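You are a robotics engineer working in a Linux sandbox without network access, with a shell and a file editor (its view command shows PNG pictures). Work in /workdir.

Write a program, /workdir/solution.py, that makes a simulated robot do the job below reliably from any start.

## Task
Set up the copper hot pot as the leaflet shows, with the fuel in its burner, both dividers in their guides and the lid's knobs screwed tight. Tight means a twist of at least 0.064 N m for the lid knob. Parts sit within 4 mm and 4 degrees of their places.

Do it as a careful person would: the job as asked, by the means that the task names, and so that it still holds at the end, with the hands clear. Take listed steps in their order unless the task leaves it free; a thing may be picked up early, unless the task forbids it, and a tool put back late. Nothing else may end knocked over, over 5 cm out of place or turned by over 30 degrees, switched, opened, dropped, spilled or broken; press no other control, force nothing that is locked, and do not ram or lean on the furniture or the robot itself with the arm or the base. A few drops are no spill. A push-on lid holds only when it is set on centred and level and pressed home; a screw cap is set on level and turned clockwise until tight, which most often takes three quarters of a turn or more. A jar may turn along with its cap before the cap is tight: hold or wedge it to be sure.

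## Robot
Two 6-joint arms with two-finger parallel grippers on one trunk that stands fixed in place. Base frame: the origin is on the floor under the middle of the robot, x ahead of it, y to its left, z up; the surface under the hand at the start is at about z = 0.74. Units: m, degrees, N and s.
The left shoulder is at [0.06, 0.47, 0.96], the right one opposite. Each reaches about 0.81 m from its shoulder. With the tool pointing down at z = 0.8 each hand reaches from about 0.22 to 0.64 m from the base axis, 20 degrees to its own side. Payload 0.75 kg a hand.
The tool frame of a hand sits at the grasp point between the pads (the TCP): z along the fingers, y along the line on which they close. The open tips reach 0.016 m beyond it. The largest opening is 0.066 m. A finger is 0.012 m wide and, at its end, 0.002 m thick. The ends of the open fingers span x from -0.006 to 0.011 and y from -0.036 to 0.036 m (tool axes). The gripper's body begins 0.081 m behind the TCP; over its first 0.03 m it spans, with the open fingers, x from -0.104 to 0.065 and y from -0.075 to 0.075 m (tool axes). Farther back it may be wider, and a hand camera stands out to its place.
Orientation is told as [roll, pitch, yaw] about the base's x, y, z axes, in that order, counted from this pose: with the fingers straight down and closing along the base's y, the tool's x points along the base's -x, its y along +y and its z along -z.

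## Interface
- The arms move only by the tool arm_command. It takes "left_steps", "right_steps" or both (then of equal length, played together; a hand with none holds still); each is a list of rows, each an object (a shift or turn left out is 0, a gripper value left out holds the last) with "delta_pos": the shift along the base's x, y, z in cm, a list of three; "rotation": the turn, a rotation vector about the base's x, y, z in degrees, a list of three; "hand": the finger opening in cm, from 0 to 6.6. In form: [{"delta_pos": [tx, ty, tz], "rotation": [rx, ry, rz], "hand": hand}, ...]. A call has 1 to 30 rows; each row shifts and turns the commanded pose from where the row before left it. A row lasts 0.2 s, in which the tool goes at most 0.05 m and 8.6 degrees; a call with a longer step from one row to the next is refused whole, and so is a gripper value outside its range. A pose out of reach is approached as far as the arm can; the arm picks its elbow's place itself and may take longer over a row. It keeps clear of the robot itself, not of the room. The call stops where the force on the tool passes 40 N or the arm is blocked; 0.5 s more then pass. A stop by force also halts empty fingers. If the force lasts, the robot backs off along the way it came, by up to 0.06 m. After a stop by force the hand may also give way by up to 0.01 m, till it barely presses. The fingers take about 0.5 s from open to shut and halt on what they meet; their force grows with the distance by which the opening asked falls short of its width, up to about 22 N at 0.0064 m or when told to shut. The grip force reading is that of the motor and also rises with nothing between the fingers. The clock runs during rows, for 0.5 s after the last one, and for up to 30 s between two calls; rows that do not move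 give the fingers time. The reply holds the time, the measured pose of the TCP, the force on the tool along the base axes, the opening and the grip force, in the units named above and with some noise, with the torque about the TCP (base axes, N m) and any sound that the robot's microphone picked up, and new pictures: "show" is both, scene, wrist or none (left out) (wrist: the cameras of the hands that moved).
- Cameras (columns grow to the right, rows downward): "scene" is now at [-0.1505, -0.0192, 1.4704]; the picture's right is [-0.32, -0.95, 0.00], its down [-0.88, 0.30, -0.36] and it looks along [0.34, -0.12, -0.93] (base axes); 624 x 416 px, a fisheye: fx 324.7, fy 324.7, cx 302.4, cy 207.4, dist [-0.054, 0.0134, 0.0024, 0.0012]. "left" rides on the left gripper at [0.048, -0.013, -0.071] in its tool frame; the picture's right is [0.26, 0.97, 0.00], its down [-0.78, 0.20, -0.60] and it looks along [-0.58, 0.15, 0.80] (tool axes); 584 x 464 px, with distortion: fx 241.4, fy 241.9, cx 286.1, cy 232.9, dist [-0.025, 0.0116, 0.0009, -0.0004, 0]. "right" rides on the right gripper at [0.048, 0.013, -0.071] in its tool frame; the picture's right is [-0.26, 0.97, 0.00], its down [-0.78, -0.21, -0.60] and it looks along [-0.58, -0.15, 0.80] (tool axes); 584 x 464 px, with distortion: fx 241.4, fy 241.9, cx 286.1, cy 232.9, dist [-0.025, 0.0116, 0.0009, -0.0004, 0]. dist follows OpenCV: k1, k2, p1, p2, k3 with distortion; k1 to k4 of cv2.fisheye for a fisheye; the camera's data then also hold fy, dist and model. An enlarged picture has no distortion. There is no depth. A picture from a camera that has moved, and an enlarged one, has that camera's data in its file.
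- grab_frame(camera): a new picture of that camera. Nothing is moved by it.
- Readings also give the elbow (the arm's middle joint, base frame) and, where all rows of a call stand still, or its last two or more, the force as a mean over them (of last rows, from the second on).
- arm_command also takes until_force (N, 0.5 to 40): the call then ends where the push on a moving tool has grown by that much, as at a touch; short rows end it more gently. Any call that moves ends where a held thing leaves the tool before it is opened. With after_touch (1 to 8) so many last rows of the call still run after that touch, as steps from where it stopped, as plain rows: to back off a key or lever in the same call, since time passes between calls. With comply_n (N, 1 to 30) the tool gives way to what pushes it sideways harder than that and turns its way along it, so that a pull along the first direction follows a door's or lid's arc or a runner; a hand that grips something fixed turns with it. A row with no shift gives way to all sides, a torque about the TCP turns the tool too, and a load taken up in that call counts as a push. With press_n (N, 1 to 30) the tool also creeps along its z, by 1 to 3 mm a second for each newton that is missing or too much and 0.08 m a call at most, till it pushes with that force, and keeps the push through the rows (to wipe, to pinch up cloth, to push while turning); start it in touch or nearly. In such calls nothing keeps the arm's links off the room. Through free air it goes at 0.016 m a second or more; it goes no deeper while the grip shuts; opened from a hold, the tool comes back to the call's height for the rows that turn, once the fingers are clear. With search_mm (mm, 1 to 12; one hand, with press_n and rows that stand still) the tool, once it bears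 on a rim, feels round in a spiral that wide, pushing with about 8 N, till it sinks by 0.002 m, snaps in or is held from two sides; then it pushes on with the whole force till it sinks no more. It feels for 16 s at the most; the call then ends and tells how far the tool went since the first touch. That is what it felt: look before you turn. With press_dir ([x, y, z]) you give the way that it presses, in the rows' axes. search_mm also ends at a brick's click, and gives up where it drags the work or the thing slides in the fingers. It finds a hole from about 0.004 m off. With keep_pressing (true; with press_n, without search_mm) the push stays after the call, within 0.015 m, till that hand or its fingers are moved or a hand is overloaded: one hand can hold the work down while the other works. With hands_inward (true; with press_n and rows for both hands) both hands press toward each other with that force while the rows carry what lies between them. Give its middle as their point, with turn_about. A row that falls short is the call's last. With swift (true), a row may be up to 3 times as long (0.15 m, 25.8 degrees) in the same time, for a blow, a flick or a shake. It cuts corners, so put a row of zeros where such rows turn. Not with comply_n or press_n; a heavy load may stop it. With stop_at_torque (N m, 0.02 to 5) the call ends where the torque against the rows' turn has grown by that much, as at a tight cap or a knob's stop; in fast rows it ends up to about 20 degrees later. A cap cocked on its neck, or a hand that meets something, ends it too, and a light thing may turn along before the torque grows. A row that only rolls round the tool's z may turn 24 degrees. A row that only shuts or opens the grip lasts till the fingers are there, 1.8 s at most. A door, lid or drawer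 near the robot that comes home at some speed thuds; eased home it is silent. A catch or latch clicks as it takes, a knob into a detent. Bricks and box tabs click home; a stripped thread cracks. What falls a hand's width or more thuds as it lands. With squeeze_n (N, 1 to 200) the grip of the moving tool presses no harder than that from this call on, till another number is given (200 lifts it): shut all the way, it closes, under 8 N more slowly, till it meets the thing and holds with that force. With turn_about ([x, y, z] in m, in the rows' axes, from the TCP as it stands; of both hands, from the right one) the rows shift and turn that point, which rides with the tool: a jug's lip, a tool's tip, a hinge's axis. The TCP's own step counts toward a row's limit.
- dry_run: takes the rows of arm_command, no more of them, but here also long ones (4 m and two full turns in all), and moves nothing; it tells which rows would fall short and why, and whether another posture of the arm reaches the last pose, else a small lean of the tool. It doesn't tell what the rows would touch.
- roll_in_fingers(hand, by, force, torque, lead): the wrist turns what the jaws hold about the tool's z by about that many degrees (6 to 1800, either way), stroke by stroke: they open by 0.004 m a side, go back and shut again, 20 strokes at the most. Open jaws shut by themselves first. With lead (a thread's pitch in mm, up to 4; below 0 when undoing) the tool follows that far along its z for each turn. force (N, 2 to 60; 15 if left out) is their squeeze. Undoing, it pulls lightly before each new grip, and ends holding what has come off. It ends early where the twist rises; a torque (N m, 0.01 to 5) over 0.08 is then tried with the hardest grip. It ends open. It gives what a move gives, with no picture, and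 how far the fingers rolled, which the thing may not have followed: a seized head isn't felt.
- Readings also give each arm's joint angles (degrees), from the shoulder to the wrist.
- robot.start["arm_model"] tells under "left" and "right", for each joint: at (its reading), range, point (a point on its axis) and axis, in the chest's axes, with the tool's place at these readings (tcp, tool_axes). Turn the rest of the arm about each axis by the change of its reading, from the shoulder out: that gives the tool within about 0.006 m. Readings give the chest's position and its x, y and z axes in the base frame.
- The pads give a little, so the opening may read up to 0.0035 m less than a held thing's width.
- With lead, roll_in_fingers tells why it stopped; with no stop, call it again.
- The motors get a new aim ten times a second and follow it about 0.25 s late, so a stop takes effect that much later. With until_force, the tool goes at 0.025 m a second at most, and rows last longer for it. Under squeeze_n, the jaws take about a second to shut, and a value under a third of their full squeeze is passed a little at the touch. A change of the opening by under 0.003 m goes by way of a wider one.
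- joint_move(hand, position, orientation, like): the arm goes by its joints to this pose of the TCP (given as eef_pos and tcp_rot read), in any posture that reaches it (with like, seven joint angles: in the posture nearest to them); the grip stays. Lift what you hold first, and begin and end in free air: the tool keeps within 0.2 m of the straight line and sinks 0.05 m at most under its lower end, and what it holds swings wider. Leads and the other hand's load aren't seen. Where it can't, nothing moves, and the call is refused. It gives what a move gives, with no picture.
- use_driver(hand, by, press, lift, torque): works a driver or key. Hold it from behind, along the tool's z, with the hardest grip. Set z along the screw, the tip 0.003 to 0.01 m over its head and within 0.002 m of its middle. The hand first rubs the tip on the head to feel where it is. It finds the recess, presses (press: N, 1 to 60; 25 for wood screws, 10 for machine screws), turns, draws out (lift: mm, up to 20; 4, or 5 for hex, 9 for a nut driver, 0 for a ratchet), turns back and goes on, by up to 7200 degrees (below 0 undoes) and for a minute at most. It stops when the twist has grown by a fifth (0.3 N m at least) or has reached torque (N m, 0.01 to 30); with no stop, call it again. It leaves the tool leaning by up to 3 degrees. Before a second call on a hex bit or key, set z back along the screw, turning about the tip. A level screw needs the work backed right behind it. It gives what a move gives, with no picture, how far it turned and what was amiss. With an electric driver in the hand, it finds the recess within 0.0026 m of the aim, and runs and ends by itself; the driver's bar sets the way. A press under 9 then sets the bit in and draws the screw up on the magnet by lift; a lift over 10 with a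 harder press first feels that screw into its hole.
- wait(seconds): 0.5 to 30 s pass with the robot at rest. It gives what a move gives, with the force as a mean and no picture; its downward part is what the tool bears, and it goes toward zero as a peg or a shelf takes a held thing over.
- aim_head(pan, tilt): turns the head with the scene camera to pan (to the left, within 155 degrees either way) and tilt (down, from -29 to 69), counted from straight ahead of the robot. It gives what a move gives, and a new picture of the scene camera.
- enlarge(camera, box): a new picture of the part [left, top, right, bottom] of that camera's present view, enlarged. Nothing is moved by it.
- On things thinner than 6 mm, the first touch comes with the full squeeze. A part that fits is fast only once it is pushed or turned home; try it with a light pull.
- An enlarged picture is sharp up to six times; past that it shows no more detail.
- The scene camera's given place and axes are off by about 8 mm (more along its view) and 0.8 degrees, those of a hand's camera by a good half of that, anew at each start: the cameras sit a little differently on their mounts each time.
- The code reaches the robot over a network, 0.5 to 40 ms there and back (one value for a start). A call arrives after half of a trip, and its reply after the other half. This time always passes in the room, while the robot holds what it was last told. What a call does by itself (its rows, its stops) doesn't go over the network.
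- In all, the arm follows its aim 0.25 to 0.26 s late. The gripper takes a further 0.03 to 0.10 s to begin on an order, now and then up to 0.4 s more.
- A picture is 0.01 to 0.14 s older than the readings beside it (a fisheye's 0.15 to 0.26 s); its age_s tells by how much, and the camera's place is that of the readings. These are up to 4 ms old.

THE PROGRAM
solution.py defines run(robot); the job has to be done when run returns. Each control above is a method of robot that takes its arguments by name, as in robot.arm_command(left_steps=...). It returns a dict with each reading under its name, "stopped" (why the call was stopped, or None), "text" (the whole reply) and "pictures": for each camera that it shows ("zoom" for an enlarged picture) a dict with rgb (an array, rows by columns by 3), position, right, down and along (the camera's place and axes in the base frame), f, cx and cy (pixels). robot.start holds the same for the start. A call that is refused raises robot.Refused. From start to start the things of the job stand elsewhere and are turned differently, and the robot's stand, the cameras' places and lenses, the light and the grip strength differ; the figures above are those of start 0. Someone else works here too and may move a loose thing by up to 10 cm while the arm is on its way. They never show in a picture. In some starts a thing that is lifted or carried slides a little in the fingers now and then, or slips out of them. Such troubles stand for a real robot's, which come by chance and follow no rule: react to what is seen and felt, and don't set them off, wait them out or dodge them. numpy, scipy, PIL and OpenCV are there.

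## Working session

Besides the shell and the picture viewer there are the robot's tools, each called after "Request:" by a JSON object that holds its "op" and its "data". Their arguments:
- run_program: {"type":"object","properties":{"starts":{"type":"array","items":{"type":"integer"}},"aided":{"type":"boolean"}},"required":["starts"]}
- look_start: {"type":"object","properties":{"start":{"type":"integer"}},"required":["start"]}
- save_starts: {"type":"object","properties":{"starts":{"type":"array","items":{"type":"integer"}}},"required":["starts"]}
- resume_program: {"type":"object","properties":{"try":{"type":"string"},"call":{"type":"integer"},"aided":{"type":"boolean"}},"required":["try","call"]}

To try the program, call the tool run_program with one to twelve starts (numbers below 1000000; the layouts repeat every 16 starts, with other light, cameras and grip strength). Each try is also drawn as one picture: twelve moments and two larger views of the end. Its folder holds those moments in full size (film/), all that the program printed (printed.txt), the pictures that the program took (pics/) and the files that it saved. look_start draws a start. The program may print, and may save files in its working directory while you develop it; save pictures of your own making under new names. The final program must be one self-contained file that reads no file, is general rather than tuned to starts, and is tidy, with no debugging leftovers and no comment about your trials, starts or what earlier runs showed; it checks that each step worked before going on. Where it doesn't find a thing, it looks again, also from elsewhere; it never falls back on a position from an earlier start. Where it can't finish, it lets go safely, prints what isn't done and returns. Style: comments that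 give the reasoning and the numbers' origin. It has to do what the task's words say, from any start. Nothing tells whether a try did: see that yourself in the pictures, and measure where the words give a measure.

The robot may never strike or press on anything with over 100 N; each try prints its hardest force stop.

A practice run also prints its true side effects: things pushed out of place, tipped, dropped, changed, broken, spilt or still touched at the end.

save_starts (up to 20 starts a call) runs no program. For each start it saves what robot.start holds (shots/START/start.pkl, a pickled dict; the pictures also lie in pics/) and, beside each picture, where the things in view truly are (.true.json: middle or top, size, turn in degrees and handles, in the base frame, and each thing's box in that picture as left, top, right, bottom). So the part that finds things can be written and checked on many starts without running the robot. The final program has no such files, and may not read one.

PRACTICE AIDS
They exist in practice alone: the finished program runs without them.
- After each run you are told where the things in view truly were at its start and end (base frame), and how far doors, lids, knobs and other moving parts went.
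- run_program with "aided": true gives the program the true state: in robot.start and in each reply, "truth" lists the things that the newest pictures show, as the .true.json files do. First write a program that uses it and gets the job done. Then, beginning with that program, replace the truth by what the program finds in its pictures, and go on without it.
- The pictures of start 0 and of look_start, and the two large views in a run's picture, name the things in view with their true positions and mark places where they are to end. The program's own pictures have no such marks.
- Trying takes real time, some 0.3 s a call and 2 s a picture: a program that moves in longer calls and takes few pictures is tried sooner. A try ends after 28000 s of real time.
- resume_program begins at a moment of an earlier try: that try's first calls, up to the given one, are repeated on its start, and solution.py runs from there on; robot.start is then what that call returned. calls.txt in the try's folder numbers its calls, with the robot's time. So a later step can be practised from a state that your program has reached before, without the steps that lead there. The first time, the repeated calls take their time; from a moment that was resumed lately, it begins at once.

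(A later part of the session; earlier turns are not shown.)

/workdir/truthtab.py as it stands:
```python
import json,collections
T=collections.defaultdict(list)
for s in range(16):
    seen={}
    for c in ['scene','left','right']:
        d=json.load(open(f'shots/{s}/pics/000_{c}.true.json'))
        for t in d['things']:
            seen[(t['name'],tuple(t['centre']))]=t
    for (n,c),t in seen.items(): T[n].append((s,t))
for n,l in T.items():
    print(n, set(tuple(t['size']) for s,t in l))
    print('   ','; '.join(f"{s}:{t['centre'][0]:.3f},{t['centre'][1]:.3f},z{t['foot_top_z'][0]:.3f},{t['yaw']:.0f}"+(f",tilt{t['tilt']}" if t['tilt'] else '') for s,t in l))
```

```bash
cd /workdir && cat src/30_vision.py
```

```text
# ---------------------------------------------------------------- pictures and edge fitting

def told_pose(picture):
    """The camera's pose as the robot tells it."""
    axes = np.stack([picture["right"], picture["down"], picture["along"]], 1)
    u, _, v = np.linalg.svd(axes)
    return pose(picture["position"], u @ v)


def sample(image, pixels, how=cv2.INTER_LINEAR):
    """The image's values at an array of (column, row) places."""
    flat = np.asarray(pixels, np.float32).reshape(-1, 2)
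    grid = np.pad(flat, ((0, 1024 - len(flat) % 1024), (0, 0))).reshape(-1, 1024, 2)
    values = cv2.remap(image, grid, None, how, borderMode=cv2.BORDER_REPLICATE)
    values = values.reshape((-1,) + image.shape[2:])[:len(flat)]
    return values.reshape(np.shape(pixels)[:-1] + image.shape[2:])


class View:
    """A picture, taken by a camera that sits at `mount` on the body `carrier`."""

    def __init__(self, picture, carrier, mount):
        self.picture, self.carrier, self.mount = picture, carrier, mount
        self.focal = np.array([picture["f"], picture.get("fy", picture["f"])])
        self.centre = np.array([picture["cx"], picture["cy"]]) + PIXEL_ORIGIN
        self.size = np.array(picture["rgb"].shape[1::-1])
        self.image = cv2.GaussianBlur(picture["rgb"].astype(np.float32), (0, 0), 0.7)
        dx = cv2.Sobel(self.image, cv2.CV_32F, 1, 0, scale=1 / 8)
        dy = cv2.Sobel(self.image, cv2.CV_32F, 0, 1, scale=1 / 8)
        xx, yy, xy = (dx * dx).sum(2), (dy * dy).sum(2), (dx * dy).sum(2)
        self.grain = max(float(np.sqrt(np.median(xx + yy))), 0.6)
        # The direction of the local edge as a doubled angle, faded out where it is near the grain.
        # Shiny metal shows either side of an edge as the brighter one, so the sign is dropped.
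        self.grooves = np.dstack([xx - yy, 2 * xy]) / (xx + yy + (2.5 * self.grain) ** 2)[..., None]

    @property
    def T(self):
        return self.carrier.T @ self.mount

    def pixels_of(self, local):
        """Pixels of points given in the camera's own axes."""
        flat = local[..., :2] / np.maximum(local[..., 2:], 1e-3)
        square = (flat ** 2).sum(-1, keepdims=True)
        k = self.picture.get("dist")
        if self.picture.get("model") == "fisheye":
            radius = np.sqrt(square) + 1e-12
            a = np.arctan(radius)
            flat = flat * a * np.polyval([k[3], k[2], k[1], k[0], 1], a * a) / radius
        elif k is not None:
            skew = np.array([k[3], k[2]])
            bulge = np.polyval([k[4], k[1], k[0], 1], square) + 2 * (flat @ skew)[..., None]
            flat = flat * bulge + skew * square
        return self.centre + self.focal * flat

    def project(self, points):
        return self.pixels_of(apply(inverse(self.T), points))

    def shows(self, pixels, border=3):
        return ((pixels > border) & (pixels < self.size - 1 - border)).all(-1)


class Outline:
    """The edge points of a body that a view should show, `gap` pixels apart."""

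    def __init__(self, view, body, others=(), gap=5.0, border=3):
        self.view, self.body = view, body
        eye = view.T[:3, 3]
        own_eye = apply(inverse(body.T), eye)
        self.pixel = max(length(own_eye - body.middle), 0.06) / view.focal[0]    # m a pixel
        curves = [c for solid in body.solids for c in solid.edges(own_eye, gap * self.pixel)]
        points, tangents = (np.concatenate(c) for c in zip(*curves))
        curve = np.repeat(np.arange(len(curves)), [len(c[0]) for c in curves])
        world = apply(body.T, points)
        pixels = view.project(world)
        along = view.project(apply(body.T, points + self.pixel * tangents)) - pixels
        keep = view.shows(pixels, border) & (length(along) > 0.15)
        for other in [body] + [b for b in others if b is not body]:
            if keep.any():
                keep[keep] = ~other.hides(world[keep], eye)
        self.points, self.pixels, self.curve = points[keep], pixels[keep], curve[keep]
        self.along = unit(along[keep])
        self.normals = self.along[:, ::-1] * [1, -1]

    def __len__(self):
        return len(self.points)

    def agreement(self, pixels):
        """From -1 to 1: how well the picture's edges run like the outline's, laid at `pixels`."""
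        nx, ny = self.normals.T
        wanted = np.stack([nx * nx - ny * ny, 2 * nx * ny], 1).astype(np.float32)
        return (sample(self.view.grooves, pixels) * wanted).sum(-1) * self.view.shows(pixels, 1)

    def measure(self, reach):
        """Note each edge of the picture within `reach` pixels across the outline."""
        steps = np.arange(-int(reach) - 2, int(reach) + 3)
        across = self.pixels[:, None] + steps[:, None] * self.normals[:, None]
        strips = [across + s * self.along[:, None] for s in (-1.5, 0, 1.5)]
        colours = sample(self.view.image, np.array(strips), cv2.INTER_CUBIC).mean(0)
        slope = length(colours[:, 2:] - colours[:, :-2]) / 2
        before, peak, after = slope[:, :-2], slope[:, 1:-1], slope[:, 2:]
        bend = np.minimum(before - 2 * peak + after, -1e-6)
        self.offsets = steps[2:-2] + np.clip(0.5 * (before - after) / bend, -1, 1)
        parallel = self.agreement(across[:, 2:-2].swapaxes(0, 1)).T.clip(0) ** 2
        self.trust = ((peak > before) & (peak >= after)) * parallel
        self.contrast = np.sqrt(peak)

    def misses(self, slack):
        """For the poses as they now are: how far the likeliest edge lies from each point, the
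        weight of that reading, its slope against a shift of the point, and the point itself."""
        world = apply(self.body.T, self.points)
        probes = self.view.project(world + np.vstack([np.zeros(3), 1e-5 * np.eye(3)])[:, None])
        moved = ((probes - self.pixels) * self.normals).sum(-1)
        gaps = self.offsets - moved[0][:, None]
        fit = self.trust * np.exp(-0.5 * (gaps / slack) ** 2)
        best = (np.arange(len(world)), (fit * self.contrast).argmax(1))
        return gaps[best], fit[best], (moved[1:] - moved[0]).T / 1e-5, world

    def match(self):
        """The share of the outline that lies on an edge of the picture."""
        if len(self) < 8:
            return 0.0
        slack = max(1.0, 0.4 * MM / self.pixel)
        self.measure(2 * slack + 1)
        return float(self.misses(slack)[1].mean())


class Belief:
    """What is known of a body's pose before a fit: near T (in `parent`'s frame, if it has one),
    with these spreads in mm along and in degrees about the base's axes."""

    def __init__(self, body, shift, turn, T=None, parent=None):
        self.body, self.parent = body, parent
        if T is None:
            T = body.T if parent is None else inverse(parent.T) @ body.T
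        self.T = T.copy()
        self.spread = np.concatenate([np.ones(3) * shift * MM, np.ones(3) * turn * DEG])


def fit_poses(pairs, beliefs, others=(), slacks=(3.0, 1.5, 1.0)):
    """Move the bodies named in `beliefs` (cameras' carriers too) until the outline of each
    (view, body) pair lies on its picture's edges. Returns the pose covariance of each."""
    free = list(dict.fromkeys(b.body for b in beliefs))
    cells = {body: slice(6 * i, 6 * i + 6) for i, body in enumerate(free)}
    size = 6 * len(free)
    for slack in slacks:
        outlines = [o for o in (Outline(v, b, others) for v, b in pairs) if len(o) >= 6]
        for outline in outlines:
            outline.slack = slack * max(1.0, 0.25 * MM / outline.pixel)
            outline.measure(3 * outline.slack)
        for _ in range(5):
            normal, pull = np.zeros((size, size)), np.zeros(size)
            for outline in outlines:
                miss, weight, slope, world = outline.misses(outline.slack)
                rows = np.zeros((len(miss), size))
                for body, sign in ((outline.body, 1), (outline.view.carrier, -1)):
                    if body in cells:
                        lever = np.cross(world - body.at, slope)
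                        rows[:, cells[body]] += sign * np.hstack([slope, lever])
                # Neighbouring points err alike, so each counts for less than its own scatter.
                weight = weight / (0.7 ** 2 + (0.3 * MM / outline.pixel) ** 2)
                normal += rows.T @ (rows * weight[:, None])
                pull += rows.T @ (weight * miss)
            for belief in beliefs:
                rows = np.zeros((6, size))
                rows[:, cells[belief.body]] = np.eye(6)
                wanted = belief.T if belief.parent is None else belief.parent.T @ belief.T
                if belief.parent in cells:
                    carried = np.eye(6)
                    carried[:3, 3:] = np.cross(np.eye(3), wanted[:3, 3] - belief.parent.at).T
                    rows[:, cells[belief.parent]] = -carried
                weight = belief.spread ** -2.0
                normal += rows.T @ (rows * weight[:, None])
                pull += rows.T @ (weight * twist_between(belief.body.T, wanted))
            step = np.linalg.solve(normal, pull)
            for body in free:
                body.T = nudged(body.T, step[cells[body]])
    covariance = np.linalg.inv(normal)
    return {body: covariance[cells[body], cells[body]] for body in free}


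def likely_shifts(outlines, reach, count=3):
    """The shifts in the picture, up to `reach` pixels, that lay the outlines best on its edges."""
    view, reach = outlines[0].view, int(reach)
    grooves = cv2.GaussianBlur(view.grooves, (0, 0), 1.5)
    grooves = np.pad(grooves, ((2 * reach, 2 * reach), (2 * reach, 2 * reach), (0, 0)))
    score = np.zeros((2 * reach + 1, 2 * reach + 1), np.float32)
    for outline in outlines:
        inside = view.shows(outline.pixels, 1 - reach)
        corners = np.round(outline.pixels[inside]).astype(int) + reach
        for (u, v), (nx, ny) in zip(corners, outline.normals[inside]):
            patch = grooves[v:v + 2 * reach + 1, u:u + 2 * reach + 1]
            score += patch[..., 0] * float(nx * nx - ny * ny) + patch[..., 1] * float(2 * nx * ny)
    rows, columns = np.nonzero(score == ndimage.maximum_filter(score, 5))
    order = np.argsort(-score[rows, columns])[:count]
    return [np.array([columns[i], rows[i]], float) - reach for i in order]
```

```bash
cd /workdir && cat src/40_arm.py
```

```text
# ---------------------------------------------------------------- the arms

FINGERS_DOWN = np.diag([-1.0, 1.0, -1.0])    # tool axes at roll = pitch = yaw = 0
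TIP = np.array([3.7, 0.0, 16.0]) * MM        # the point between the fingertips, in tool axes
WIDE_OPEN = 66 * MM
STICTION = np.array([0.17, 1.35, 0.15, 0.22, 0.30, 0.25]) * DEG    # half of each joint's dead band
JOINT_LOW = np.array([-150, -60, 16, -80, 18, -168]) * DEG         # inside the stops, and clear of
JOINT_HIGH = np.array([150, 76, 150, 80, 120, 168]) * DEG          # a straight elbow or wrist
TWIST_UNITS = np.array([MM] * 3 + [DEG] * 3)


def finger_blocks(opening, pad=0.0):
    """The two wedge-shaped fingers, grown by `pad` mm."""
    half, blocks = opening / MM / 2, []
    for s in (-1, 1):
        root = (-27 - pad, 27 + pad, s * (half + 6 - pad), s * (half + 31 + pad))
        end = (-1.2 - pad, 8.6 + pad, s * (half - pad), s * (half + 2 + pad))
        blocks += [Block(-52, 16 + pad, root, end), Block(-72, -44, root)]
    return blocks


def fingertip_lines(opening):
    """The fingertips' outline as the hand's own camera sees it."""
    half, lines = opening / MM / 2, []
    for s in (-1, 1):
        lines += [Rod((8.8, s * (half + 2.4), 15), (13.1, s * (half + 11.3), -6)),
                  Rod((-1.55, s * (half + 0.1), 15), (-9.0, s * (half + 2.1), -6)),
                  Rod((0.3, s * half, 16), (7.1, s * half, 16))]
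    return lines


HAND_BLOCKS = [Block(-98, -72, (-22, 20, -75, 75)),        # rail
               Block(-215, -84, (-40, 32, -30, 30)),       # motors and wrist
               Block(-136, -92, (-108, -40, -24, 24))]     # bracket opposite the camera
CAMERA_BLOCK = Block(-92, -70, (20, 64, -25, 25))


class Trouble(Exception):
    """A step did not work out."""


class Arm:
    """One arm: where its hand truly is, and how to get it somewhere in spite of friction."""

    # Expected sizes of the errors of the readings: joint zeros, gravity sag and gear error
    # (degrees), then shift (mm) and turn (degrees) of the shoulder and of the tool.
    ERROR_SIZES = np.array([1, 1, 1, 3, 3, 2] + [0, 1, 1, 1, 1, 0] + [0.4] * 6
                           + [8, 8, 8, 0.6, 0.6, 0.6] + [5, 5, 8, 1, 1, 1], float)

    def __init__(self, robot, side):
        self.robot, self.side = robot, side
        model = robot.start["arm_model"][side]
        points = np.array(model["point"])
        self.shoulder = points[1] + robot.start["chest position"]
        self.links = length(np.diff([points[1], points[3], points[5], model["tcp"]], axis=0))
        self.hand = Body(np.eye(4), middle=(0, 0, -0.1), span=0.17)
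        self.errors, self.sightings = np.zeros(len(self.ERROR_SIZES)), []
        self.fix, self.fixed_at = np.zeros(6), np.zeros(6)
        self.held, self.hold = None, None
        self.note(robot.start)
        self.mount = inverse(self.forward(self.q)) @ told_pose(robot.start["pictures"][side])
        self.aim = self.q.copy()

    # -- kinematics

    def forward(self, q):
        """The tool's pose as read at joint angles q."""
        upper = rot_z(q[0]) @ rot_y(q[1])
        fore = upper @ rot_y(q[2])
        tool = fore @ rot_z(q[3]) @ rot_y(q[4]) @ rot_z(q[5])
        return pose(self.shoulder + self.links @ [upper[:, 2], fore[:, 2], tool[:, 2]], tool)

    def backward(self, T):
        """The elbow-up joint angles at which the tool reads T; a straight arm if too far."""
        upper, fore, tool = self.links
        wrist = T[:3, 3] - tool * T[:3, 2] - self.shoulder
        bend = np.arccos(np.clip((wrist @ wrist - upper ** 2 - fore ** 2) / (2 * upper * fore), -1, 1))
        swing = np.arctan2(wrist[1], wrist[0])
        lean = (np.arctan2(length(wrist[:2]), wrist[2])
                - np.arctan2(fore * np.sin(bend), upper + fore * np.cos(bend)))
        W = (rot_z(swing) @ rot_y(lean + bend)).T @ T[:3, :3]
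        return np.array([swing, lean, bend, np.arctan2(W[1, 2], W[0, 2]),
                         np.arccos(np.clip(W[2, 2], -1, 1)), np.arctan2(W[2, 1], -W[2, 0])])

    def gravity(self, q):
        """The arm's own weight on each joint; 1 is a typical load."""
        fore = rot_y(q[1] + q[2])
        pointing = (fore @ rot_z(q[3]) @ rot_y(q[4]))[:, 2]
        elbow = self.links[0] * np.sin(q[1])
        beyond = self.links[1] * fore[0, 2] + 0.1 * pointing[0]
        droop = np.array([-pointing[1], pointing[0], 0])
        return np.array([0, (elbow + 0.7 * beyond) / 0.42, beyond / 0.3, droop @ fore[:, 2],
                         droop @ (fore @ rot_z(q[3]))[:, 1], 0])

    def modelled(self, q, errors):
        zero, sag, gear, shoulder, tool = errors.reshape(5, 6)
        T = shifted(self.forward(q + (zero + sag * self.gravity(q) + gear * q) * DEG), -self.shoulder)
        return (nudged(pose(self.shoulder), shoulder * TWIST_UNITS) @ T
                @ nudged(np.eye(4), tool * TWIST_UNITS))

    def true_pose(self, q):
        """The model, plus what it missed at the last look; that counts only near that posture."""
        away = (q - self.fixed_at) / (np.array([25, 35, 50, 60, 60, 90]) * DEG)
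        return nudged(self.modelled(q, self.errors), self.fix * np.exp(-(away @ away) ** 2))

    def joints_for(self, T, rounds=3):
        """The joint readings that put the hand truly at T, or None."""
        read = T
        for _ in range(rounds):
            q = self.backward(read)
            read = self.forward(q) @ inverse(self.true_pose(q)) @ T
        q = self.backward(read)
        return q if (q > JOINT_LOW).all() and (q < JOINT_HIGH).all() else None

    def learn(self, covariance):
        """Take in that the hand was seen at hand.T, and refit the errors of the readings."""
        floor = np.diag((np.array([0.7] * 3 + [0.2] * 3) * TWIST_UNITS) ** 2)
        whiten = np.linalg.inv(np.linalg.cholesky(covariance + floor))
        if self.held is None or not self.held.kind.heavy:
            older = [s for s in self.sightings if np.abs(s[0] - self.q).max() > 3 * DEG]
            now = self.modelled(self.q, self.errors)
            rows = np.array([twist_between(now, self.modelled(self.q, self.errors + 0.01 * step))
                             for step in np.diag(self.ERROR_SIZES)]).T / 0.01
            self.sightings = older[-50:] + [(self.q, self.hand.T, whiten, whiten @ rows)]
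            for _ in range(3):
                normal = np.eye(len(self.errors))
                pull = -self.errors / np.maximum(self.ERROR_SIZES, 1e-9)
                for q, T, scale, rows in self.sightings:
                    miss = scale @ twist_between(self.modelled(q, self.errors), T)
                    weight = 1 / np.sqrt(1 + miss @ miss / 12)    # one bad look must not spoil it
                    normal += weight * rows.T @ rows
                    pull += weight * rows.T @ miss
                self.errors = self.errors + self.ERROR_SIZES * np.linalg.solve(normal, pull)
        self.fix = twist_between(self.modelled(self.q, self.errors), self.hand.T)
        self.fixed_at = self.q

    def bearing(self, point):
        return np.arctan2(point[1] - self.shoulder[1], point[0] - self.shoulder[0])

    # -- moving

    def note(self, reply):
        self.reply = reply
        axes = Rotation.from_euler("xyz", reply[self.side + "_tcp_rot"], degrees=True).as_matrix()
        self.q = self.backward(pose(reply[self.side + "_eef_pos"], axes @ FINGERS_DOWN))
        self.opening = reply[self.side + "_opening"]
        self.hand.T = self.true_pose(self.q)
        self.hand.solids = finger_blocks(self.opening, pad=1.5) + HAND_BLOCKS
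        if self.held is not None:
            self.held.T = self.hand.T @ self.hold

    def sag(self, q):
        """How far the middle of each dead band lies beyond the aim."""
        return np.array([0, 1.5 * self.gravity(q)[1], 0, 0, 0.2, 0]) * DEG

    def jump(self, q):
        """Go by the joints through free air; afterwards the aim is known exactly."""
        T = self.forward(q)
        angles = Rotation.from_matrix(T[:3, :3] @ FINGERS_DOWN).as_euler("xyz", degrees=True)
        self.note(self.robot.joint_move(hand=self.side, position=T[:3, 3].tolist(),
                                        orientation=angles.tolist()))
        self.aim = q.copy()

    def play(self, aims, opening=None, **options):
        """Send joint aims as rows, one each or more where a row would be too long."""
        rows = []
        for aim in aims:
            step = twist_between(self.forward(self.aim), self.forward(aim))
            count = int(max(length(step[:3]) / 0.049, length(step[3:]) / (8.4 * DEG))) + 1
            row = {"delta_pos": (step[:3] * 100 / count).tolist(),
                   "rotation": (step[3:] / DEG / count).tolist()}
            if opening is not None:
                row["hand"] = float(np.clip(opening * 100, 0, 6.6))
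            rows += [row] * count
            self.aim = aim
        for first in range(0, len(rows), 30):
            steps = {self.side + "_steps": rows[first:first + 30]}
            self.note(self.robot.arm_command(**steps, **options))
            if self.reply["stopped"]:
                self.aim = self.q.copy()
                raise Trouble(f"the {self.side} arm was stopped: {self.reply['stopped']}")

    def follow(self, path, opening=None):
        """Run through joint readings, each aim leading by the dead band in its joint's direction."""
        path = np.array([self.q] + list(path))
        lead = np.clip(np.diff(path, axis=0) / (0.02 * DEG), -1, 1) * STICTION
        middles = [q - self.sag(q) for q in path[1:]]
        aims = list(middles + lead)
        self.play(aims + [aims[-1], middles[-1]], opening)

    def line_to(self, T, step=15 * MM, start=None):
        """Joint readings along the straight way to T."""
        start = self.hand.T if start is None else start
        twist = twist_between(start, T)
        count = int(max(length(twist[:3]) / step, length(twist[3:]) / (6 * DEG))) + 1
        path = [self.joints_for(nudged(start, twist * k / count)) for k in range(1, count + 1)]
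        if path[-1] is None:
            raise Trouble(f"a pose is out of the {self.side} arm's reach")
        return [q for q in path if q is not None]

    def glide(self, T, step=15 * MM, opening=None):
        self.follow(self.line_to(T, step), opening)

    def settle(self, T, across=0.5, up=1.2, turn=1.5, point=TIP, pulses=14):
        """Bring `point` of the tool to where T has it, within so many mm and degrees.

        A steady push makes a joint stick and then jump. So each joint gets a pulse of one row
        to the edge of its dead band and is relaxed to the middle again, where it does not creep.
        """
        goal = T @ pose(point)
        for pulse in range(pulses + 1):
            now = self.hand.T @ pose(point)
            miss = twist_between(now, goal)
            if (length(miss[:2]) < across * MM and abs(miss[2]) < up * MM
                    and length(miss[3:]) < turn * DEG):
                return True
            if pulse == pulses:
                return False
            slopes = np.array([twist_between(now, self.true_pose(self.q + 1e-5 * e) @ pose(point))
                               for e in np.eye(6)]).T / 1e-5
            weight = 2 / (np.array([across, across, up, turn, turn, turn]) * TWIST_UNITS)
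            freedom = np.array([1, 1, 2, 2, 2, 4]) * DEG
            for _ in range(2):
                system = np.vstack([slopes * weight[:, None], np.diag(1 / freedom)])
                step = np.linalg.lstsq(system, np.r_[miss * weight, np.zeros(6)], rcond=None)[0]
                if abs(miss[2]) < 0.8 * up * MM and abs(step[1]) < 0.15 * DEG:
                    freedom[1] /= 300    # the shoulder is the coarsest: leave it alone if possible
            middle = self.aim + 0.85 * step
            self.play([middle + np.clip(step / (0.04 * DEG), -1, 1) * STICTION, middle])

    def grip(self, opening, rows=2, **options):
        self.play([self.aim] * rows, opening, **options)
```

```bash
cd /workdir && cat solution.py; cat dev/guess.py dev/lib.py
```

```text
import sys; sys.path.insert(0,'/workdir/dev')
from guess import *
def mountcal(arm,pic):
    F=Body(np.eye(4),fingertip_lines(arm.opening)); c=Body(arm.mount); v=View(pic,c,np.eye(4)); best=None
    for dz in (-8,-4,0,4,8):
        c.T=T1=arm.mount@pose([0,0,dz*MM]); o=Outline(v,F,gap=2)
        for sft in likely_shifts([o],40,2):
            c.T=T1@pose([*(-sft*0.095/241),0])
            fit_poses([(v,F)],[Belief(c,6,0.5,arm.mount)],slacks=(5,3,1.5,1))
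            m=Outline(v,F,gap=2).match()
            if best is None or m>best[0]: best=(m,c.T)
    arm.mount=best[1]; print('mount',best[0])
def grasp(p,yaw,tilt=0): return pose(p,rot_z(yaw)@rot_y(-tilt)@FINGERS_DOWN)@pose(-TIP)
def run(robot):
    truth=robot.start['truth']; B=bodies(truth); shots=[]
    A={h:Arm(robot,h) for h in ('left','right')}
    park={h:A[h].backward(grasp([0.30,0.56*s,1.0],s*20*DEG)) for h,s in (('left',1),('right',-1))}
    for h in A: mountcal(A[h],robot.start['pictures'][h]); A[h].jump(park[h])
    robot.aim_head(pan=0,tilt=45); p=robot.grab_frame(camera='scene')['pictures']['scene']; sv=View(p,Body(told_pose(p)),np.eye(4))
    def look(a):
        v=View(robot.grab_frame(camera=a.side)['pictures'][a.side],a.hand,a.mount); T0=a.hand.T
        m=locate(v,B,B+[a.hand]); a.learn(np.zeros((6,6))); print('  look %.2f'%m,np.round(twist_between(T0,a.hand.T)/TWIST_UNITS,1))
    for n,h,zt in (('ring','right',12),('cap','right',15),('knob','right',12),('pipe','right',30),('cup','right',12),('tablet','right',8),('lid','right',21),('divider','left',24),('stand','left',46),('pot','left',98)):
        a=A[h]; b=min((b for b in B if b.name==n),key=lambda b:length(b.at-a.shoulder)); yaw=a.bearing(b.at); P=b.at+zt*MM*UP
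        if n=='divider': yaw=yaw_of(b.T)
        if n=='stand': P=P+rot_z(yaw)@[0,-0.0535,0]
        T=grasp(P,yaw,10*DEG if n in('cup','tablet') else 0); print(n)
        try:
            a.glide(pose([*T[:2,3],0.95 if h=='left' else 0.88],T[:3,:3]),0.03); look(a)
            a.glide(shifted(T,0.035*UP)); a.settle(shifted(T,0.035*UP),1,3); look(a)
            a.glide(T,0.008); print('  after glide',np.round(twist_between(T,a.hand.T)/TWIST_UNITS,1)); a.settle(T,.8)
            a.grip(0,4); op=a.opening
            a.glide(shifted(T,0.06*UP),0.008); r=robot.grab_frame(camera=h)
            print('  grip',op,a.opening,a.reply[h+'_gripper_force'],np.round(twist_between(shifted(T,0.06*UP),a.hand.T)/TWIST_UNITS,1),[(t['centre'],t['tilt']) for t in r['truth'] if t['name'].endswith(n) and t['foot_top_z'][0]>0.76],b.at)
            shots.append((n,'hand',a.hand.T,r['pictures'][h],a.mount,a.opening,r['truth']))
            up=shifted(T,(0.2 if n not in('cup','tablet') else 0.1)*UP); a.glide(up,0.02); q0=a.q.copy()
            s=1 if h=='right' else -1
            if n not in ('pot','lid','stand'):
                for tl in (80,115):
                    W=grasp([0.30,-0.03*s,1.08],s*90*DEG,tl*DEG) if tl==80 else grasp([0.20,-0.05*s,1.12],s*120*DEG,tl*DEG)
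                    a.jump(a.backward(W)); a.note(robot.wait(seconds=1)); u=sv.project(apply(a.hand.T,[0,0,0.02]))
                    z=robot.enlarge(camera='scene',box=[int(u[0]-44),int(u[1]-44),int(u[0]+44),int(u[1]+44)]); shots.append((n,'scene',a.hand.T,z['pictures']['zoom'],None,a.opening,z['truth']))
                a.jump(q0)
            else:
                W=grasp([0.36,-0.13*s,1.02],s*45*DEG); a.glide(W,0.02)
                o=A['left' if h=='right' else 'right']
                for zc,tl in ((0.97 if n=='lid' else 0.90,52),(0.90 if n=='lid' else 0.86,72)):
                    o.jump(o.backward(grasp([0.36,0.03*s,zc+0.01],-s*90*DEG,tl*DEG))); o.note(robot.wait(seconds=1))
                    z=robot.grab_frame(camera=o.side); v=View(z['pictures'][o.side],o.hand,o.mount); u=v.project(apply(a.hand.T,[0,0,0.016+zt*MM*.6]))
                    z=robot.enlarge(camera=o.side,box=[int(u[0]-115),max(0,int(u[1]-85)),int(u[0]+115),min(463,int(u[1]+85))]); shots.append((n,'other',o.hand.T,z['pictures']['zoom'],o.mount,a.opening,z['truth']))
                o.jump(park[o.side]); a.glide(up,0.02)
            a.glide(shifted(T,0.02*UP),0.02); a.settle(shifted(T,0.018*UP)); a.glide(T,0.004); a.grip(WIDE_OPEN if n not in('divider','stand') else 0.03); a.glide(shifted(T,0.1*UP)); a.grip(WIDE_OPEN)
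        except (Trouble,robot.Refused) as e: print('  TROUBLE',e)
        if n=='lid': a.jump(park[h])
        pickle.dump(shots,open('shots.pkl','wb'))
from lib import *
G={
'base':[Lathe([(0,0),(80,0),(80,4),(60,4),(60,14),(58,14),(56,11),(56,4),(31,4),(31,13),(29,13),(27,10),(27,4),(0,4)],(2,4,5,7,9,10,12))],
'cup':[Lathe([(0,0),(26,0),(26,28),(23,28),(23,3),(0,3)],(2,3),(1,))],
'tablet':[Lathe([(0,0),(20,0),(20,18.5),(18.5,20),(0,20)],(1,2),(1,))],
'ring':[Lathe([(28,0),(30,0),(30,9),(16,12),(16,22),(13,22),(13,8),(28,6)],(2,4,5))],
'stand':[Lathe([(52,0),(55,0),(55,65),(52,66)],(0,1,2),(1,))],
'pot':[Lathe([(0,0),(50,0),(50,6),(70,6),(80,16),(80,56),(77,56),(77,17),(70,10),(25,10),(25,60),(21,103),(23,108),(21,110),(21,116),(18,119),(18,20),(0,20)],(5,6,8,15),(4,9,10))],
'lid':[Lathe([(79,0),(82,0),(82,3),(73,12),(29,20),(29,30),(26.5,30),(26.5,16),(73,7)],(2,3,5,6))],
'pipe':[Lathe([(22,0),(25,0),(25,49),(22,50)],(0,1,2),(1,))],
'cap':[Lathe([(0,0),(20,0),(20,6),(26,6),(26,8),(6.5,15),(6.5,26),(4.5,28),(0,28)],(4,5,7),(5,))],
'knob':[Lathe([(0,0),(9,0),(9,10),(12.3,14),(12.3,23),(9,27),(0,27)],(1,4),(1,3))],
'divider':[Block(0,40,(-24.5,24.5,-2,2),lines=Block.TOP)],
}
def bodies(truth,G=G):
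    B=[]
    for t in truth:
        n=t['name'].split()[-1]
        if n in G:
            b=Body(pose([*t['centre'][:2],t['foot_top_z'][0]],rot_z(t['yaw']*DEG)),G[n],(0,0,t['size'][2]/2),length(np.array(t['size']))/2); b.name=n; B.append(b)
    return B
def locate(v,B,others,reach=50):
    T0=v.carrier.T.copy(); best=None
    for rounds in range(2):
      v.carrier.T=T0
      O=[o for o in (Outline(v,b,others,8) for b in B) if len(o)>5]
      for s in likely_shifts(O,reach,3):
        v.carrier.T=T0.copy()
        P=np.concatenate([apply(o.body.T,o.points) for o in O]); U=np.concatenate([o.pixels for o in O])+s
        for it in range(3):
            T1=v.carrier.T; u0=v.project(P); J=[]
            for k in range(6):
                v.carrier.T=nudged(T1,1e-5*np.eye(6)[k]); J.append((v.project(P)-u0).mean(0)/1e-5)
            J=np.array(J).T; S=np.diag([.006**2]*3+[.04**2]*3)
            v.carrier.T=nudged(T1,S@J.T@np.linalg.solve(J@S@J.T,(U-u0).mean(0)))
        fit_poses([(v,b) for b in B],[Belief(v.carrier,15,5,T0)],others,(6,4,3,2,1.5,1))
        OO=[Outline(v,b,others) for b in B]; m=sum(o.match()*len(o) for o in OO)/sum(len(o) for o in OO)
        if best is None or m>best[0]: best=(m,v.carrier.T.copy())
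      T0=best[1]
      if best[0]>0.5: break
    v.carrier.T=best[1]; return best[0]
def fingers(op,m=3):
    h=op/MM/2
    return [Block(-52,16+m,(-27-m,27+m,s*(h+6-m),s*(h+30+m)),(-2.5-m,6.5+m,s*(h-m),s*(h+1.5+m))) for s in (-1,1)]+[Block(-72,-52,(-27,27,s*(h+6-m),s*(h+30))) for s in (-1,1)]
if __name__=='__main__':
  out={}
  for s in (0,5):
    truth,shots=pickle.load(open(f'/workdir/runs/007_start{s}/shots.pkl','rb')); B=bodies(truth); ims=[]
    for i,x in enumerate(shots):
        if x['name']=='fingers': continue
        p=x['pics'][0]
        if x['h']=='scene': c=Body(told_pose(p)); M=np.eye(4)
        else: c=Body(x['read'].copy(),fingers(0.066),(0,0,-0.03),0.2); M=inverse(x['read'])@told_pose(p)
        T0=c.T.copy(); v=View(p,c,M); t=time.time(); m=locate(v,B,B+[c])
        d=twist_between(T0,c.T); out[s,i]=(c.T,M,m)
        print(s,i,x['h'][0],x['name'].split()[-1],'%.2f'%m,np.round(d[:3]/MM),np.round(d[3:]/DEG,1),'%.1fs'%(time.time()-t))
        ims.append(overlay(v,B,B+[c]))
    if s==0: grid([ims[k] for k in (0,1,8,12,20,29)],3,'/workdir/pics/m.png')
  pickle.dump(out,open('/workdir/dev/poses007.pkl','wb'))
import glob,pickle,sys,json,time
sys.path.insert(0,'/workdir/dev')
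PIXEL_ORIGIN=0.0
for _f in sorted(glob.glob('/workdir/src/*.py')):
    exec(compile(open(_f).read(),_f,'exec'),globals())
from plot import plot,grid
def overlay(view,bodies,others=(),scale=1,gap=5,crop=None,gamma=0.8):
    im=view.picture['rgb']; im=(255*(im/255)**gamma).astype('u1')
    im=cv2.resize(im,None,fx=scale,fy=scale,interpolation=cv2.INTER_CUBIC)
    for b in bodies:
        o=Outline(view,b,others,gap)
        if len(o)<8: continue
        o.match(); w=o.misses(max(1.0,0.4*MM/o.pixel))[1]
        for p,k in zip((o.pixels+.5)*scale-.5,w):
            cv2.circle(im,(int(p[0]*16),int(p[1]*16)),10,(0,255,255) if k>0.4 else (255,0,255),-1,cv2.LINE_AA,4)
    return im
```

View /workdir/start0/pics/000_scene.png

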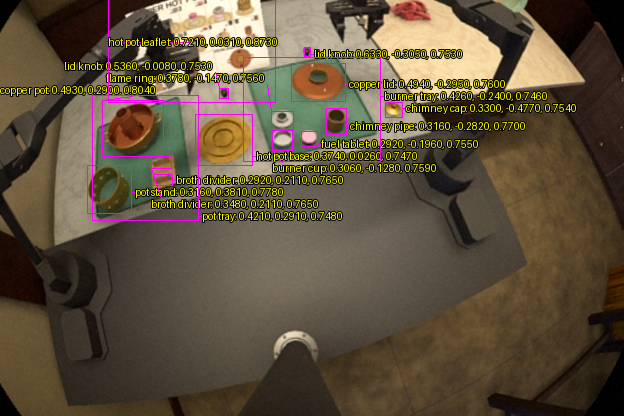

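```bash
cd /workdir && python3 truthtab.py; ls runs pics | head -80; cat shots/0/pics/*scene*.true.json | head -c 3000
```

```text
hot pot base {(0.16, 0.16, 0.014)}
    0:0.374,0.026,z0.740,-11; 1:0.484,0.093,z0.740,174; 2:0.426,0.068,z0.740,-89; 3:0.344,0.020,z0.740,7; 4:0.461,0.069,z0.740,-89; 5:0.480,0.106,z0.740,-77; 6:0.574,0.010,z0.740,179; 7:0.520,0.091,z0.740,-73; 8:0.524,0.089,z0.740,-93; 9:0.494,0.074,z0.740,-86; 10:0.425,0.048,z0.740,94; 11:0.537,0.146,z0.740,88; 12:0.456,0.137,z0.740,-93; 13:0.528,0.037,z0.740,-97; 14:0.476,0.085,z0.740,-90; 15:0.476,0.096,z0.740,-94
burner cup {(0.052, 0.052, 0.028)}
    0:0.306,-0.128,z0.745,-90; 1:0.301,0.078,z0.740,52; 2:0.556,0.057,z0.740,-108; 3:0.292,-0.128,z0.745,18; 4:0.312,0.013,z0.740,21; 5:0.318,0.044,z0.740,-22; 6:0.657,-0.145,z0.745,-94; 7:0.342,-0.063,z0.745,-27; 8:0.292,0.085,z0.740,86; 9:0.319,-0.008,z0.740,-126; 10:0.339,-0.352,z0.745,174; 11:0.400,0.198,z0.740,-147; 12:0.306,-0.028,z0.745,-90; 13:0.447,-0.148,z0.745,-124; 14:0.391,-0.085,z0.745,129; 15:0.279,0.148,z0.740,105
fuel tablet {(0.04, 0.04, 0.02)}
    0:0.292,-0.196,z0.745,-70; 1:0.375,-0.152,z0.745,-88; 2:0.372,-0.162,z0.745,127; 3:0.303,-0.363,z0.745,-177; 4:0.344,0.122,z0.740,-180; 5:0.526,-0.100,z0.745,140; 6:0.410,-0.497,z0.740,-27; 7:0.329,-0.187,z0.745,27; 8:0.373,0.132,z0.740,-51; 9:0.356,-0.156,z0.745,-90; 10:0.295,-0.174,z0.745,12; 11:0.335,0.105,z0.740,77; 12:0.309,-0.352,z0.740,55; 13:0.372,-0.269,z0.745,-89; 14:0.422,-0.212,z0.745,117; 15:0.306,-0.156,z0.745,-90
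flame ring {(0.06, 0.06, 0.022)}
    0:0.378,-0.147,z0.745,-2; 1:0.417,-0.064,z0.745,4; 2:0.438,-0.080,z0.745,-176; 3:0.544,-0.140,z0.745,-36; 4:0.444,-0.085,z0.745,-90; 5:0.386,-0.089,z0.745,88; 6:0.518,-0.163,z0.745,-10; 7:0.431,-0.083,z0.745,-90; 8:0.343,-0.130,z0.745,47; 9:0.470,-0.107,z0.745,2; 10:0.534,-0.153,z0.745,-5; 11:0.498,-0.048,z0.745,103; 12:0.273,0.139,z0.740,-116; 13:0.369,0.060,z0.740,-135; 14:0.301,0.087,z0.740,-42; 15:0.394,-0.085,z0.745,-90
pot stand {(0.11, 0.11, 0.066)}
    0:0.316,0.381,z0.745,-1; 1:0.367,0.453,z0.745,-90; 2:0.313,0.413,z0.745,-94; 3:0.311,0.377,z0.745,157; 4:0.381,0.425,z0.745,-90; 5:0.353,0.487,z0.745,136; 6:0.394,0.351,z0.745,-81; 7:0.373,0.431,z0.745,-90; 8:0.348,0.467,z0.745,67; 9:0.356,0.441,z0.745,-141; 10:0.318,0.410,z0.745,174; 11:0.421,0.492,z0.745,-92; 12:0.315,0.456,z0.745,25; 13:0.409,0.433,z0.745,-53; 14:0.345,0.406,z0.745,-88; 15:0.320,0.451,z0.745,-92
copper pot {(0.204, 0.16, 0.119)}
    0:0.493,0.290,z0.745,-90; 1:0.534,0.389,z0.745,-90; 2:0.478,0.419,z0.745,-91; 3:0.479,0.333,z0.745,-94; 4:0.548,0.360,z0.745,-90; 5:0.527,0.391,z0.745,-94; 6:0.584,0.388,z0.745,-67,tilt1; 7:0.540,0.368,z0.745,-90; 8:0.528,0.378,z0.745,-88; 9:0.536,0.397,z0.745,-92; 10:0.482,0.317,z0.745,-92; 11:0.586,0.521,z0.744,84,tilt1; 12:0.483,0.435,z0.745,-87; 13:0.576,0.329,z0.745,-97; 14:0.540,0.411,z0.744,172,tilt1; 15:0.512,0.436,z0.745,-3,tilt1
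broth divider {(0.049, 0.004, 0.04)}
    0:0.292,0.211,z0.745,-90; 0:0.348,0.211,z0.745,-90; 1:0.335,0.307,z0.745,-90; 1:0.391,0.308,z0.745,-90; 2:0.270,0.268,z0.745,-90; 2:0.326,0.268,z0.745,-90; 3:0.274,0.268,z0.745,-94; 3:0.330,0.264,z0.745,-94; 4:0.348,0.280,z0.745,-90; 4:0.404,0.280,z0.745,-90; 5:0.321,0.326,z0.745,-94; 5:0.377,0.322,z0.745,-94; 6:0.384,0.203,z0.745,-81; 6:0.440,0.211,z0.745,-81; 7:0.341,0.286,z0.745,-90; 7:0.397,0.286,z0.745,-90; 8:0.331,0.291,z0.745,-88; 8:0.387,0.293,z0.745,-88; 9:0.333,0.324,z0.745,-92; 9:0.389,0.322,z0.745,-92; 10:0.279,0.244,z0.745,-92; 10:0.335,0.242,z0.745,-92; 11:0.383,0.349,z0.745,-92; 11:0.439,0.347,z0.745,-92; 12:0.288,0.344,z0.745,-87; 12:0.344,0.347,z0.745,-87; 13:0.369,0.273,z0.745,-97; 13:0.424,0.266,z0.745,-97; 14:0.317,0.259,z0.745,-88; 14:0.373,0.262,z0.745,-88; 15:0.282,0.307,z0.745,-92; 15:0.338,0.305,z0.745,-92
copper lid {(0.164, 0.164, 0.03)}
    0:0.494,-0.295,z0.745,-90; 1:0.537,-0.230,z0.745,-88; 2:0.494,-0.245,z0.745,-90; 3:0.494,-0.295,z0.745,-90; 4:0.544,-0.245,z0.745,-90; 5:0.544,-0.245,z0.745,-90; 6:0.594,-0.295,z0.745,-90; 7:0.532,-0.242,z0.745,-90; 8:0.544,-0.245,z0.745,-90; 9:0.544,-0.245,z0.745,-90; 10:0.494,-0.295,z0.745,-90; 11:0.577,-0.192,z0.745,-90; 12:0.494,-0.195,z0.745,-90; 13:0.583,-0.322,z0.744,50,tilt1; 14:0.544,-0.245,z0.745,-90; 15:0.494,-0.245,z0.745,-90
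chimney pipe {(0.05, 0.05, 0.05)}
    0:0.316,-0.282,z0.745,-90; 1:0.359,-0.423,z0.740,52; 2:0.471,-0.431,z0.740,-15; 3:0.488,0.004,z0.740,-51; 4:0.366,-0.232,z0.745,-90; 5:0.366,-0.232,z0.745,-90; 6:0.430,0.037,z0.740,-38; 7:0.316,0.036,z0.740,-113; 8:0.412,-0.239,z0.745,-26; 9:0.342,-0.243,z0.745,-91; 10:0.643,-0.276,z0.740,-123; 11:0.401,-0.358,z0.740,-171; 12:0.399,-0.386,z0.740,130; 13:0.361,-0.144,z0.745,108; 14:0.343,-0.226,z0.745,169; 15:0.324,0.053,z0.740,-134
chimney cap {(0.052, 0.052, 0.028)}
    0:0.330,-0.477,z0.740,174; 1:0.378,-0.225,z0.745,180; 2:0.338,-0.249,z0.745,47; 3:0.308,-0.455,z0.740,-63; 4:0.562,-0.400,z0.740,63; 5:0.425,-0.426,z0.740,-57; 6:0.395,-0.157,z0.745,-163; 7:0.405,-0.242,z0.745,74; 8:0.331,-0.371,z0.740,9; 9:0.478,-0.457,z0.740,115; 10:0.409,-0.514,z0.740,-103; 11:0.624,-0.029,z0.745,-39; 12:0.354,-0.179,z0.745,-76; 13:0.398,-0.386,z0.745,-102; 14:0.424,-0.417,z0.740,54; 15:0.426,-0.416,z0.740,-114
lid knob {(0.025, 0.025, 0.027)}
    0:0.536,-0.008,z0.740,-102; 0:0.633,-0.305,z0.740,144; 1:0.426,-0.145,z0.745,-171; 1:0.314,-0.148,z0.745,34; 2:0.280,0.151,z0.740,-33; 2:0.472,-0.359,z0.740,-52; 3:0.283,-0.199,z0.745,73; 3:0.715,-0.229,z0.740,-36; 4:0.481,-0.427,z0.740,55; 4:0.582,0.040,z0.740,-49; 5:0.588,-0.133,z0.745,-163; 5:0.431,-0.201,z0.745,-63; 6:0.581,-0.135,z0.745,-90; 6:0.395,-0.335,z0.745,82; 7:0.526,-0.115,z0.745,11; 7:0.613,-0.112,z0.745,-176; 8:0.527,-0.025,z0.740,-111,tilt3; 8:0.578,-0.114,z0.745,-163; 9:0.431,-0.294,z0.745,-124; 9:0.412,-0.062,z0.745,175; 10:0.291,0.066,z0.740,121; 10:0.553,0.035,z0.740,82; 11:0.393,-0.077,z0.745,152; 11:0.373,-0.017,z0.745,-34; 12:0.221,-0.140,z0.740,-20; 12:0.506,-0.069,z0.745,175; 13:0.599,-0.133,z0.745,140; 13:0.432,-0.280,z0.745,145; 14:0.423,-0.312,z0.745,108; 14:0.611,0.115,z0.740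,117; 15:0.329,-0.232,z0.745,139; 15:0.371,-0.163,z0.745,154
burner tray {(0.31, 0.336, 0.013)}
    0:0.426,-0.240,z0.740,-90; 1:0.467,-0.178,z0.740,-88; 2:0.426,-0.190,z0.740,-90; 3:0.426,-0.240,z0.740,-90; 4:0.476,-0.190,z0.740,-90; 5:0.476,-0.190,z0.740,-90; 6:0.526,-0.240,z0.740,-90; 7:0.464,-0.187,z0.740,-90; 8:0.476,-0.190,z0.740,-90; 9:0.476,-0.190,z0.740,-90; 10:0.426,-0.240,z0.740,-90; 11:0.509,-0.137,z0.740,-90; 12:0.426,-0.140,z0.740,-90; 13:0.495,-0.257,z0.740,-85; 14:0.476,-0.190,z0.740,-90; 15:0.426,-0.190,z0.740,-90
pot tray {(0.31, 0.336, 0.017)}
    0:0.421,0.291,z0.740,-90; 1:0.462,0.388,z0.740,-90; 2:0.398,0.348,z0.740,-90; 3:0.407,0.338,z0.740,-94; 4:0.476,0.360,z0.740,-90; 5:0.455,0.397,z0.740,-94; 6:0.498,0.302,z0.740,-81; 7:0.468,0.367,z0.740,-90; 8:0.456,0.375,z0.740,-88; 10:0.410,0.320,z0.740,-92; 11:0.514,0.424,z0.740,-92; 12:0.411,0.431,z0.740,-87; 13:0.505,0.338,z0.740,-97; 14:0.442,0.344,z0.740,-88; 15:0.413,0.383,z0.740,-92
hot pot leaflet {(0.42, 0.193, 0.265)}
    0:0.721,0.031,z0.740,-94; 3:0.729,0.074,z0.740,-85; 4:0.772,0.085,z0.740,-94; 10:0.731,0.064,z0.740,-89; 12:0.711,0.130,z0.740,-89; 15:0.712,0.036,z0.740,-91
pics:
m.png
m2.png

runs:
002_start1
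003_start0
004_start0
005_start0
005_start17
006_start0
006_start17
006_start2
007_start0
007_start5
008_start0
009_start0
009_start5
010_start5
{"time_s": 0.0, "things": [{"name": "hot pot base", "centre": [0.374, 0.026, 0.747], "size": [0.16, 0.16, 0.014], "yaw": -11.0, "tilt": 0, "foot_top_z": [0.74, 0.754], "box": [195, 114, 252, 165]}, {"name": "burner cup", "centre": [0.306, -0.128, 0.759], "size": [0.052, 0.052, 0.028], "yaw": -90.0, "tilt": 0, "foot_top_z": [0.745, 0.773], "box": [272, 129, 292, 150]}, {"name": "fuel tablet", "centre": [0.292, -0.196, 0.755], "size": [0.04, 0.04, 0.02], "yaw": -70.0, "tilt": 0, "foot_top_z": [0.745, 0.765], "box": [301, 131, 317, 146]}, {"name": "flame ring", "centre": [0.378, -0.147, 0.756], "size": [0.06, 0.06, 0.022], "yaw": -2.0, "tilt": 0, "foot_top_z": [0.745, 0.767], "box": [271, 111, 293, 130]}, {"name": "pot stand", "centre": [0.316, 0.381, 0.778], "size": [0.11, 0.11, 0.066], "yaw": -1.0, "tilt": 0, "foot_top_z": [0.745, 0.811], "box": [87, 165, 131, 213]}, {"name": "copper pot", "centre": [0.493, 0.29, 0.804], "size": [0.204, 0.16, 0.119], "yaw": -90.0, "tilt": 0, "foot_top_z": [0.745, 0.864], "box": [102, 100, 163, 156]}, {"name": "broth divider", "centre": [0.292, 0.211, 0.765], "size": [0.049, 0.004, 0.04], "yaw": -90.0, "tilt": 0, "foot_top_z": [0.745, 0.785], "box": [153, 174, 172, 185]}, {"name": "broth divider", "centre": [0.348, 0.211, 0.765], "size": [0.049, 0.004, 0.04], "yaw": -90.0, "tilt": 0, "foot_top_z": [0.745, 0.785], "box": [151, 156, 171, 168]}, {"name": "copper lid", "centre": [0.494, -0.295, 0.76], "size": [0.164, 0.164, 0.03], "yaw": -90.0, "tilt": 0, "foot_top_z": [0.745, 0.775], "box": [291, 63, 345, 101]}, {"name": "chimney pipe", "centre": [0.316, -0.282, 0.77], "size": [0.05, 0.05, 0.05], "yaw":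 -90.0, "tilt": 0, "foot_top_z": [0.745, 0.795], "box": [326, 108, 346, 134]}, {"name": "chimney cap", "centre": [0.33, -0.477, 0.754], "size": [0.052, 0.052, 0.028], "yaw": 174.0, "tilt": 0, "foot_top_z": [0.74, 0.768], "box": [385, 102, 402, 117]}, {"name": "lid knob", "centre": [0.536, -0.008, 0.753], "size": [0.025, 0.025, 0.027], "yaw": -102.0, "tilt": 0, "foot_top_z": [0.74, 0.767], "box": [219, 88, 228, 98]}, {"name": "lid knob", "centre": [0.633, -0.305, 0.753], "size": [0.025, 0.025, 0.027], "yaw": 144.0, "tilt": 0, "foot_top_z": [0.74, 0.767], "box": [304, 47, 310, 56]}, {"name": "burner tray", "centre": [0.426, -0.24, 0.746], "size": [0.31, 0.336, 0.013], "yaw": -90.0, "tilt": 0, "foot_top_z": [0.74, 0.753], "box": [243, 57, 380, 161]}, {"name": "pot tray", "centre": [0.421, 0.291, 0.748], "size": [0.31, 0.336, 0.017], "yaw": -90.0, "tilt": 0, "foot_top_z": [0.74, 0.757], "box": [92, 95, 198, 220]}, {"name": "hot pot leaflet", "centre": [0.721, 0.031, 0.873], "size": [0.42, 0.193, 0.265], "yaw": -94.0, "tilt": 0, "foot_top_z": [0.74, 1.005], "box": [108, -21, 275, 102]}]}
```

```bash
cd /workdir && ls runs/00[2-6]*/ runs/00[2-5]*/pics | head -120; cat mont.py; cat dev/plot.py
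```

```text
runs/002_start1/:
pics

runs/002_start1/pics:
000_left.json
000_left.png
000_right.json
000_right.png
000_scene.json
000_scene.png

runs/003_start0/:
calls.txt
film
film.png
pics
printed.txt
solution.py

runs/003_start0/pics:
000_left.json
000_left.png
000_right.json
000_right.png
000_scene.json
000_scene.png
001_scene.json
001_scene.png
003_scene.json
003_scene.png
004_zoom.json
004_zoom.png
005_zoom.json
005_zoom.png
006_zoom.json
006_zoom.png
007_zoom.json
007_zoom.png
008_zoom.json
008_zoom.png
009_zoom.json
009_zoom.png
010_zoom.json
010_zoom.png

runs/004_start0/:
calls.txt
film
film.png
pics
printed.txt
solution.py

runs/004_start0/pics:
000_left.json
000_left.png
000_right.json
000_right.png
000_scene.json
000_scene.png
001_scene.json
001_scene.png
003_scene.json
003_scene.png
004_zoom.json
004_zoom.png
005_zoom.json
005_zoom.png
006_zoom.json
006_zoom.png
007_zoom.json
007_zoom.png
008_zoom.json
008_zoom.png
009_zoom.json
009_zoom.png
010_zoom.json
010_zoom.png
011_zoom.json
011_zoom.png
012_zoom.json
012_zoom.png
013_zoom.json
013_zoom.png
014_zoom.json
014_zoom.png
015_zoom.json
015_zoom.png
016_zoom.json
016_zoom.png

runs/005_start0/:
calls.txt
film
film.png
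pics
printed.txt
solution.py

runs/005_start0/pics:
000_left.json
000_left.png
000_right.json
000_right.png
000_scene.json
000_scene.png
002_right.json
002_right.png
003_right.json
003_right.png
004_right.json
004_right.png
005_right.json
005_right.png
006_right.json
006_right.png
008_right.json
008_right.png
009_right.json
009_right.png
import sys
from PIL import Image
def mont(files,out,cols=2,scale=1.0):
    ims=[Image.open(f).convert('RGB') if isinstance(f,str) else f for f in files]
    w=max(i.width for i in ims);h=max(i.height for i in ims)
    w=int(w*scale);h=int(h*scale)
    rows=(len(ims)+cols-1)//cols
    M=Image.new('RGB',(w*cols,h*rows))
    for k,i in enumerate(ims):
        M.paste(i.resize((int(i.width*scale),int(i.height*scale)),Image.LANCZOS),(k%cols*w,k//cols*h))
    M.save(out)
if __name__=='__main__':
    mont(sys.argv[4:],sys.argv[1],int(sys.argv[2]),float(sys.argv[3]))
import numpy as np,cv2
COL=[(200,0,0),(0,140,0),(0,0,220),(200,120,0),(150,0,150),(0,150,150),(90,90,90),(0,0,0)]
def plot(series,title='',w=400,h=300,dots=True,lines=True):
    im=np.full((h,w,3),255,'u1')
    X=np.concatenate([np.asarray(s[0],float) for s in series]);Y=np.concatenate([np.asarray(s[1],float) for s in series])
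    x0,x1,y0,y1=np.nanmin(X),np.nanmax(X)+1e-9,np.nanmin(Y),np.nanmax(Y)+1e-9
    f=lambda x,y:(int(40+(x-x0)/(x1-x0)*(w-50)),int(h-20-(y-y0)/(y1-y0)*(h-40)))
    def ticks(a,b):
        st=10**np.floor(np.log10((b-a)/2.5)); 
        if (b-a)/st>12: st*=5
        elif (b-a)/st>7: st*=2
        return np.arange(np.ceil(a/st),np.floor(b/st)+1)*st
    for t in ticks(x0,x1): cv2.line(im,f(t,y0),f(t,y1),(225,225,225)); cv2.putText(im,'%g'%round(t,6),(f(t,y0)[0]-8,h-6),0,0.35,(0,0,0))
    for t in ticks(y0,y1): cv2.line(im,f(x0,t),f(x1,t),(225,225,225)); cv2.putText(im,'%g'%round(t,6),(2,f(x0,t)[1]+3),0,0.35,(0,0,0))
    for k,(x,y) in enumerate(series):
        P=[f(a,b) for a,b in zip(x,y) if np.isfinite(b)]
        if lines: cv2.polylines(im,[np.array(P)],False,COL[k%8],1,cv2.LINE_AA)
        if dots:
            for p in P: cv2.circle(im,p,2,COL[k%8],-1)
    cv2.putText(im,title,(45,13),0,0.45,(0,0,0))
    return im
def grid(ims,cols,out):
    from PIL import Image
    h=max(i.shape[0] for i in ims);w=max(i.shape[1] for i in ims)
    M=np.zeros(((len(ims)+cols-1)//cols*h,cols*w,3),'u1')
    for k,i in enumerate(ims): M[k//cols*h:k//cols*h+i.shape[0],k%cols*w:k%cols*w+i.shape[1]]=i
    Image.fromarray(M).save(out)
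```

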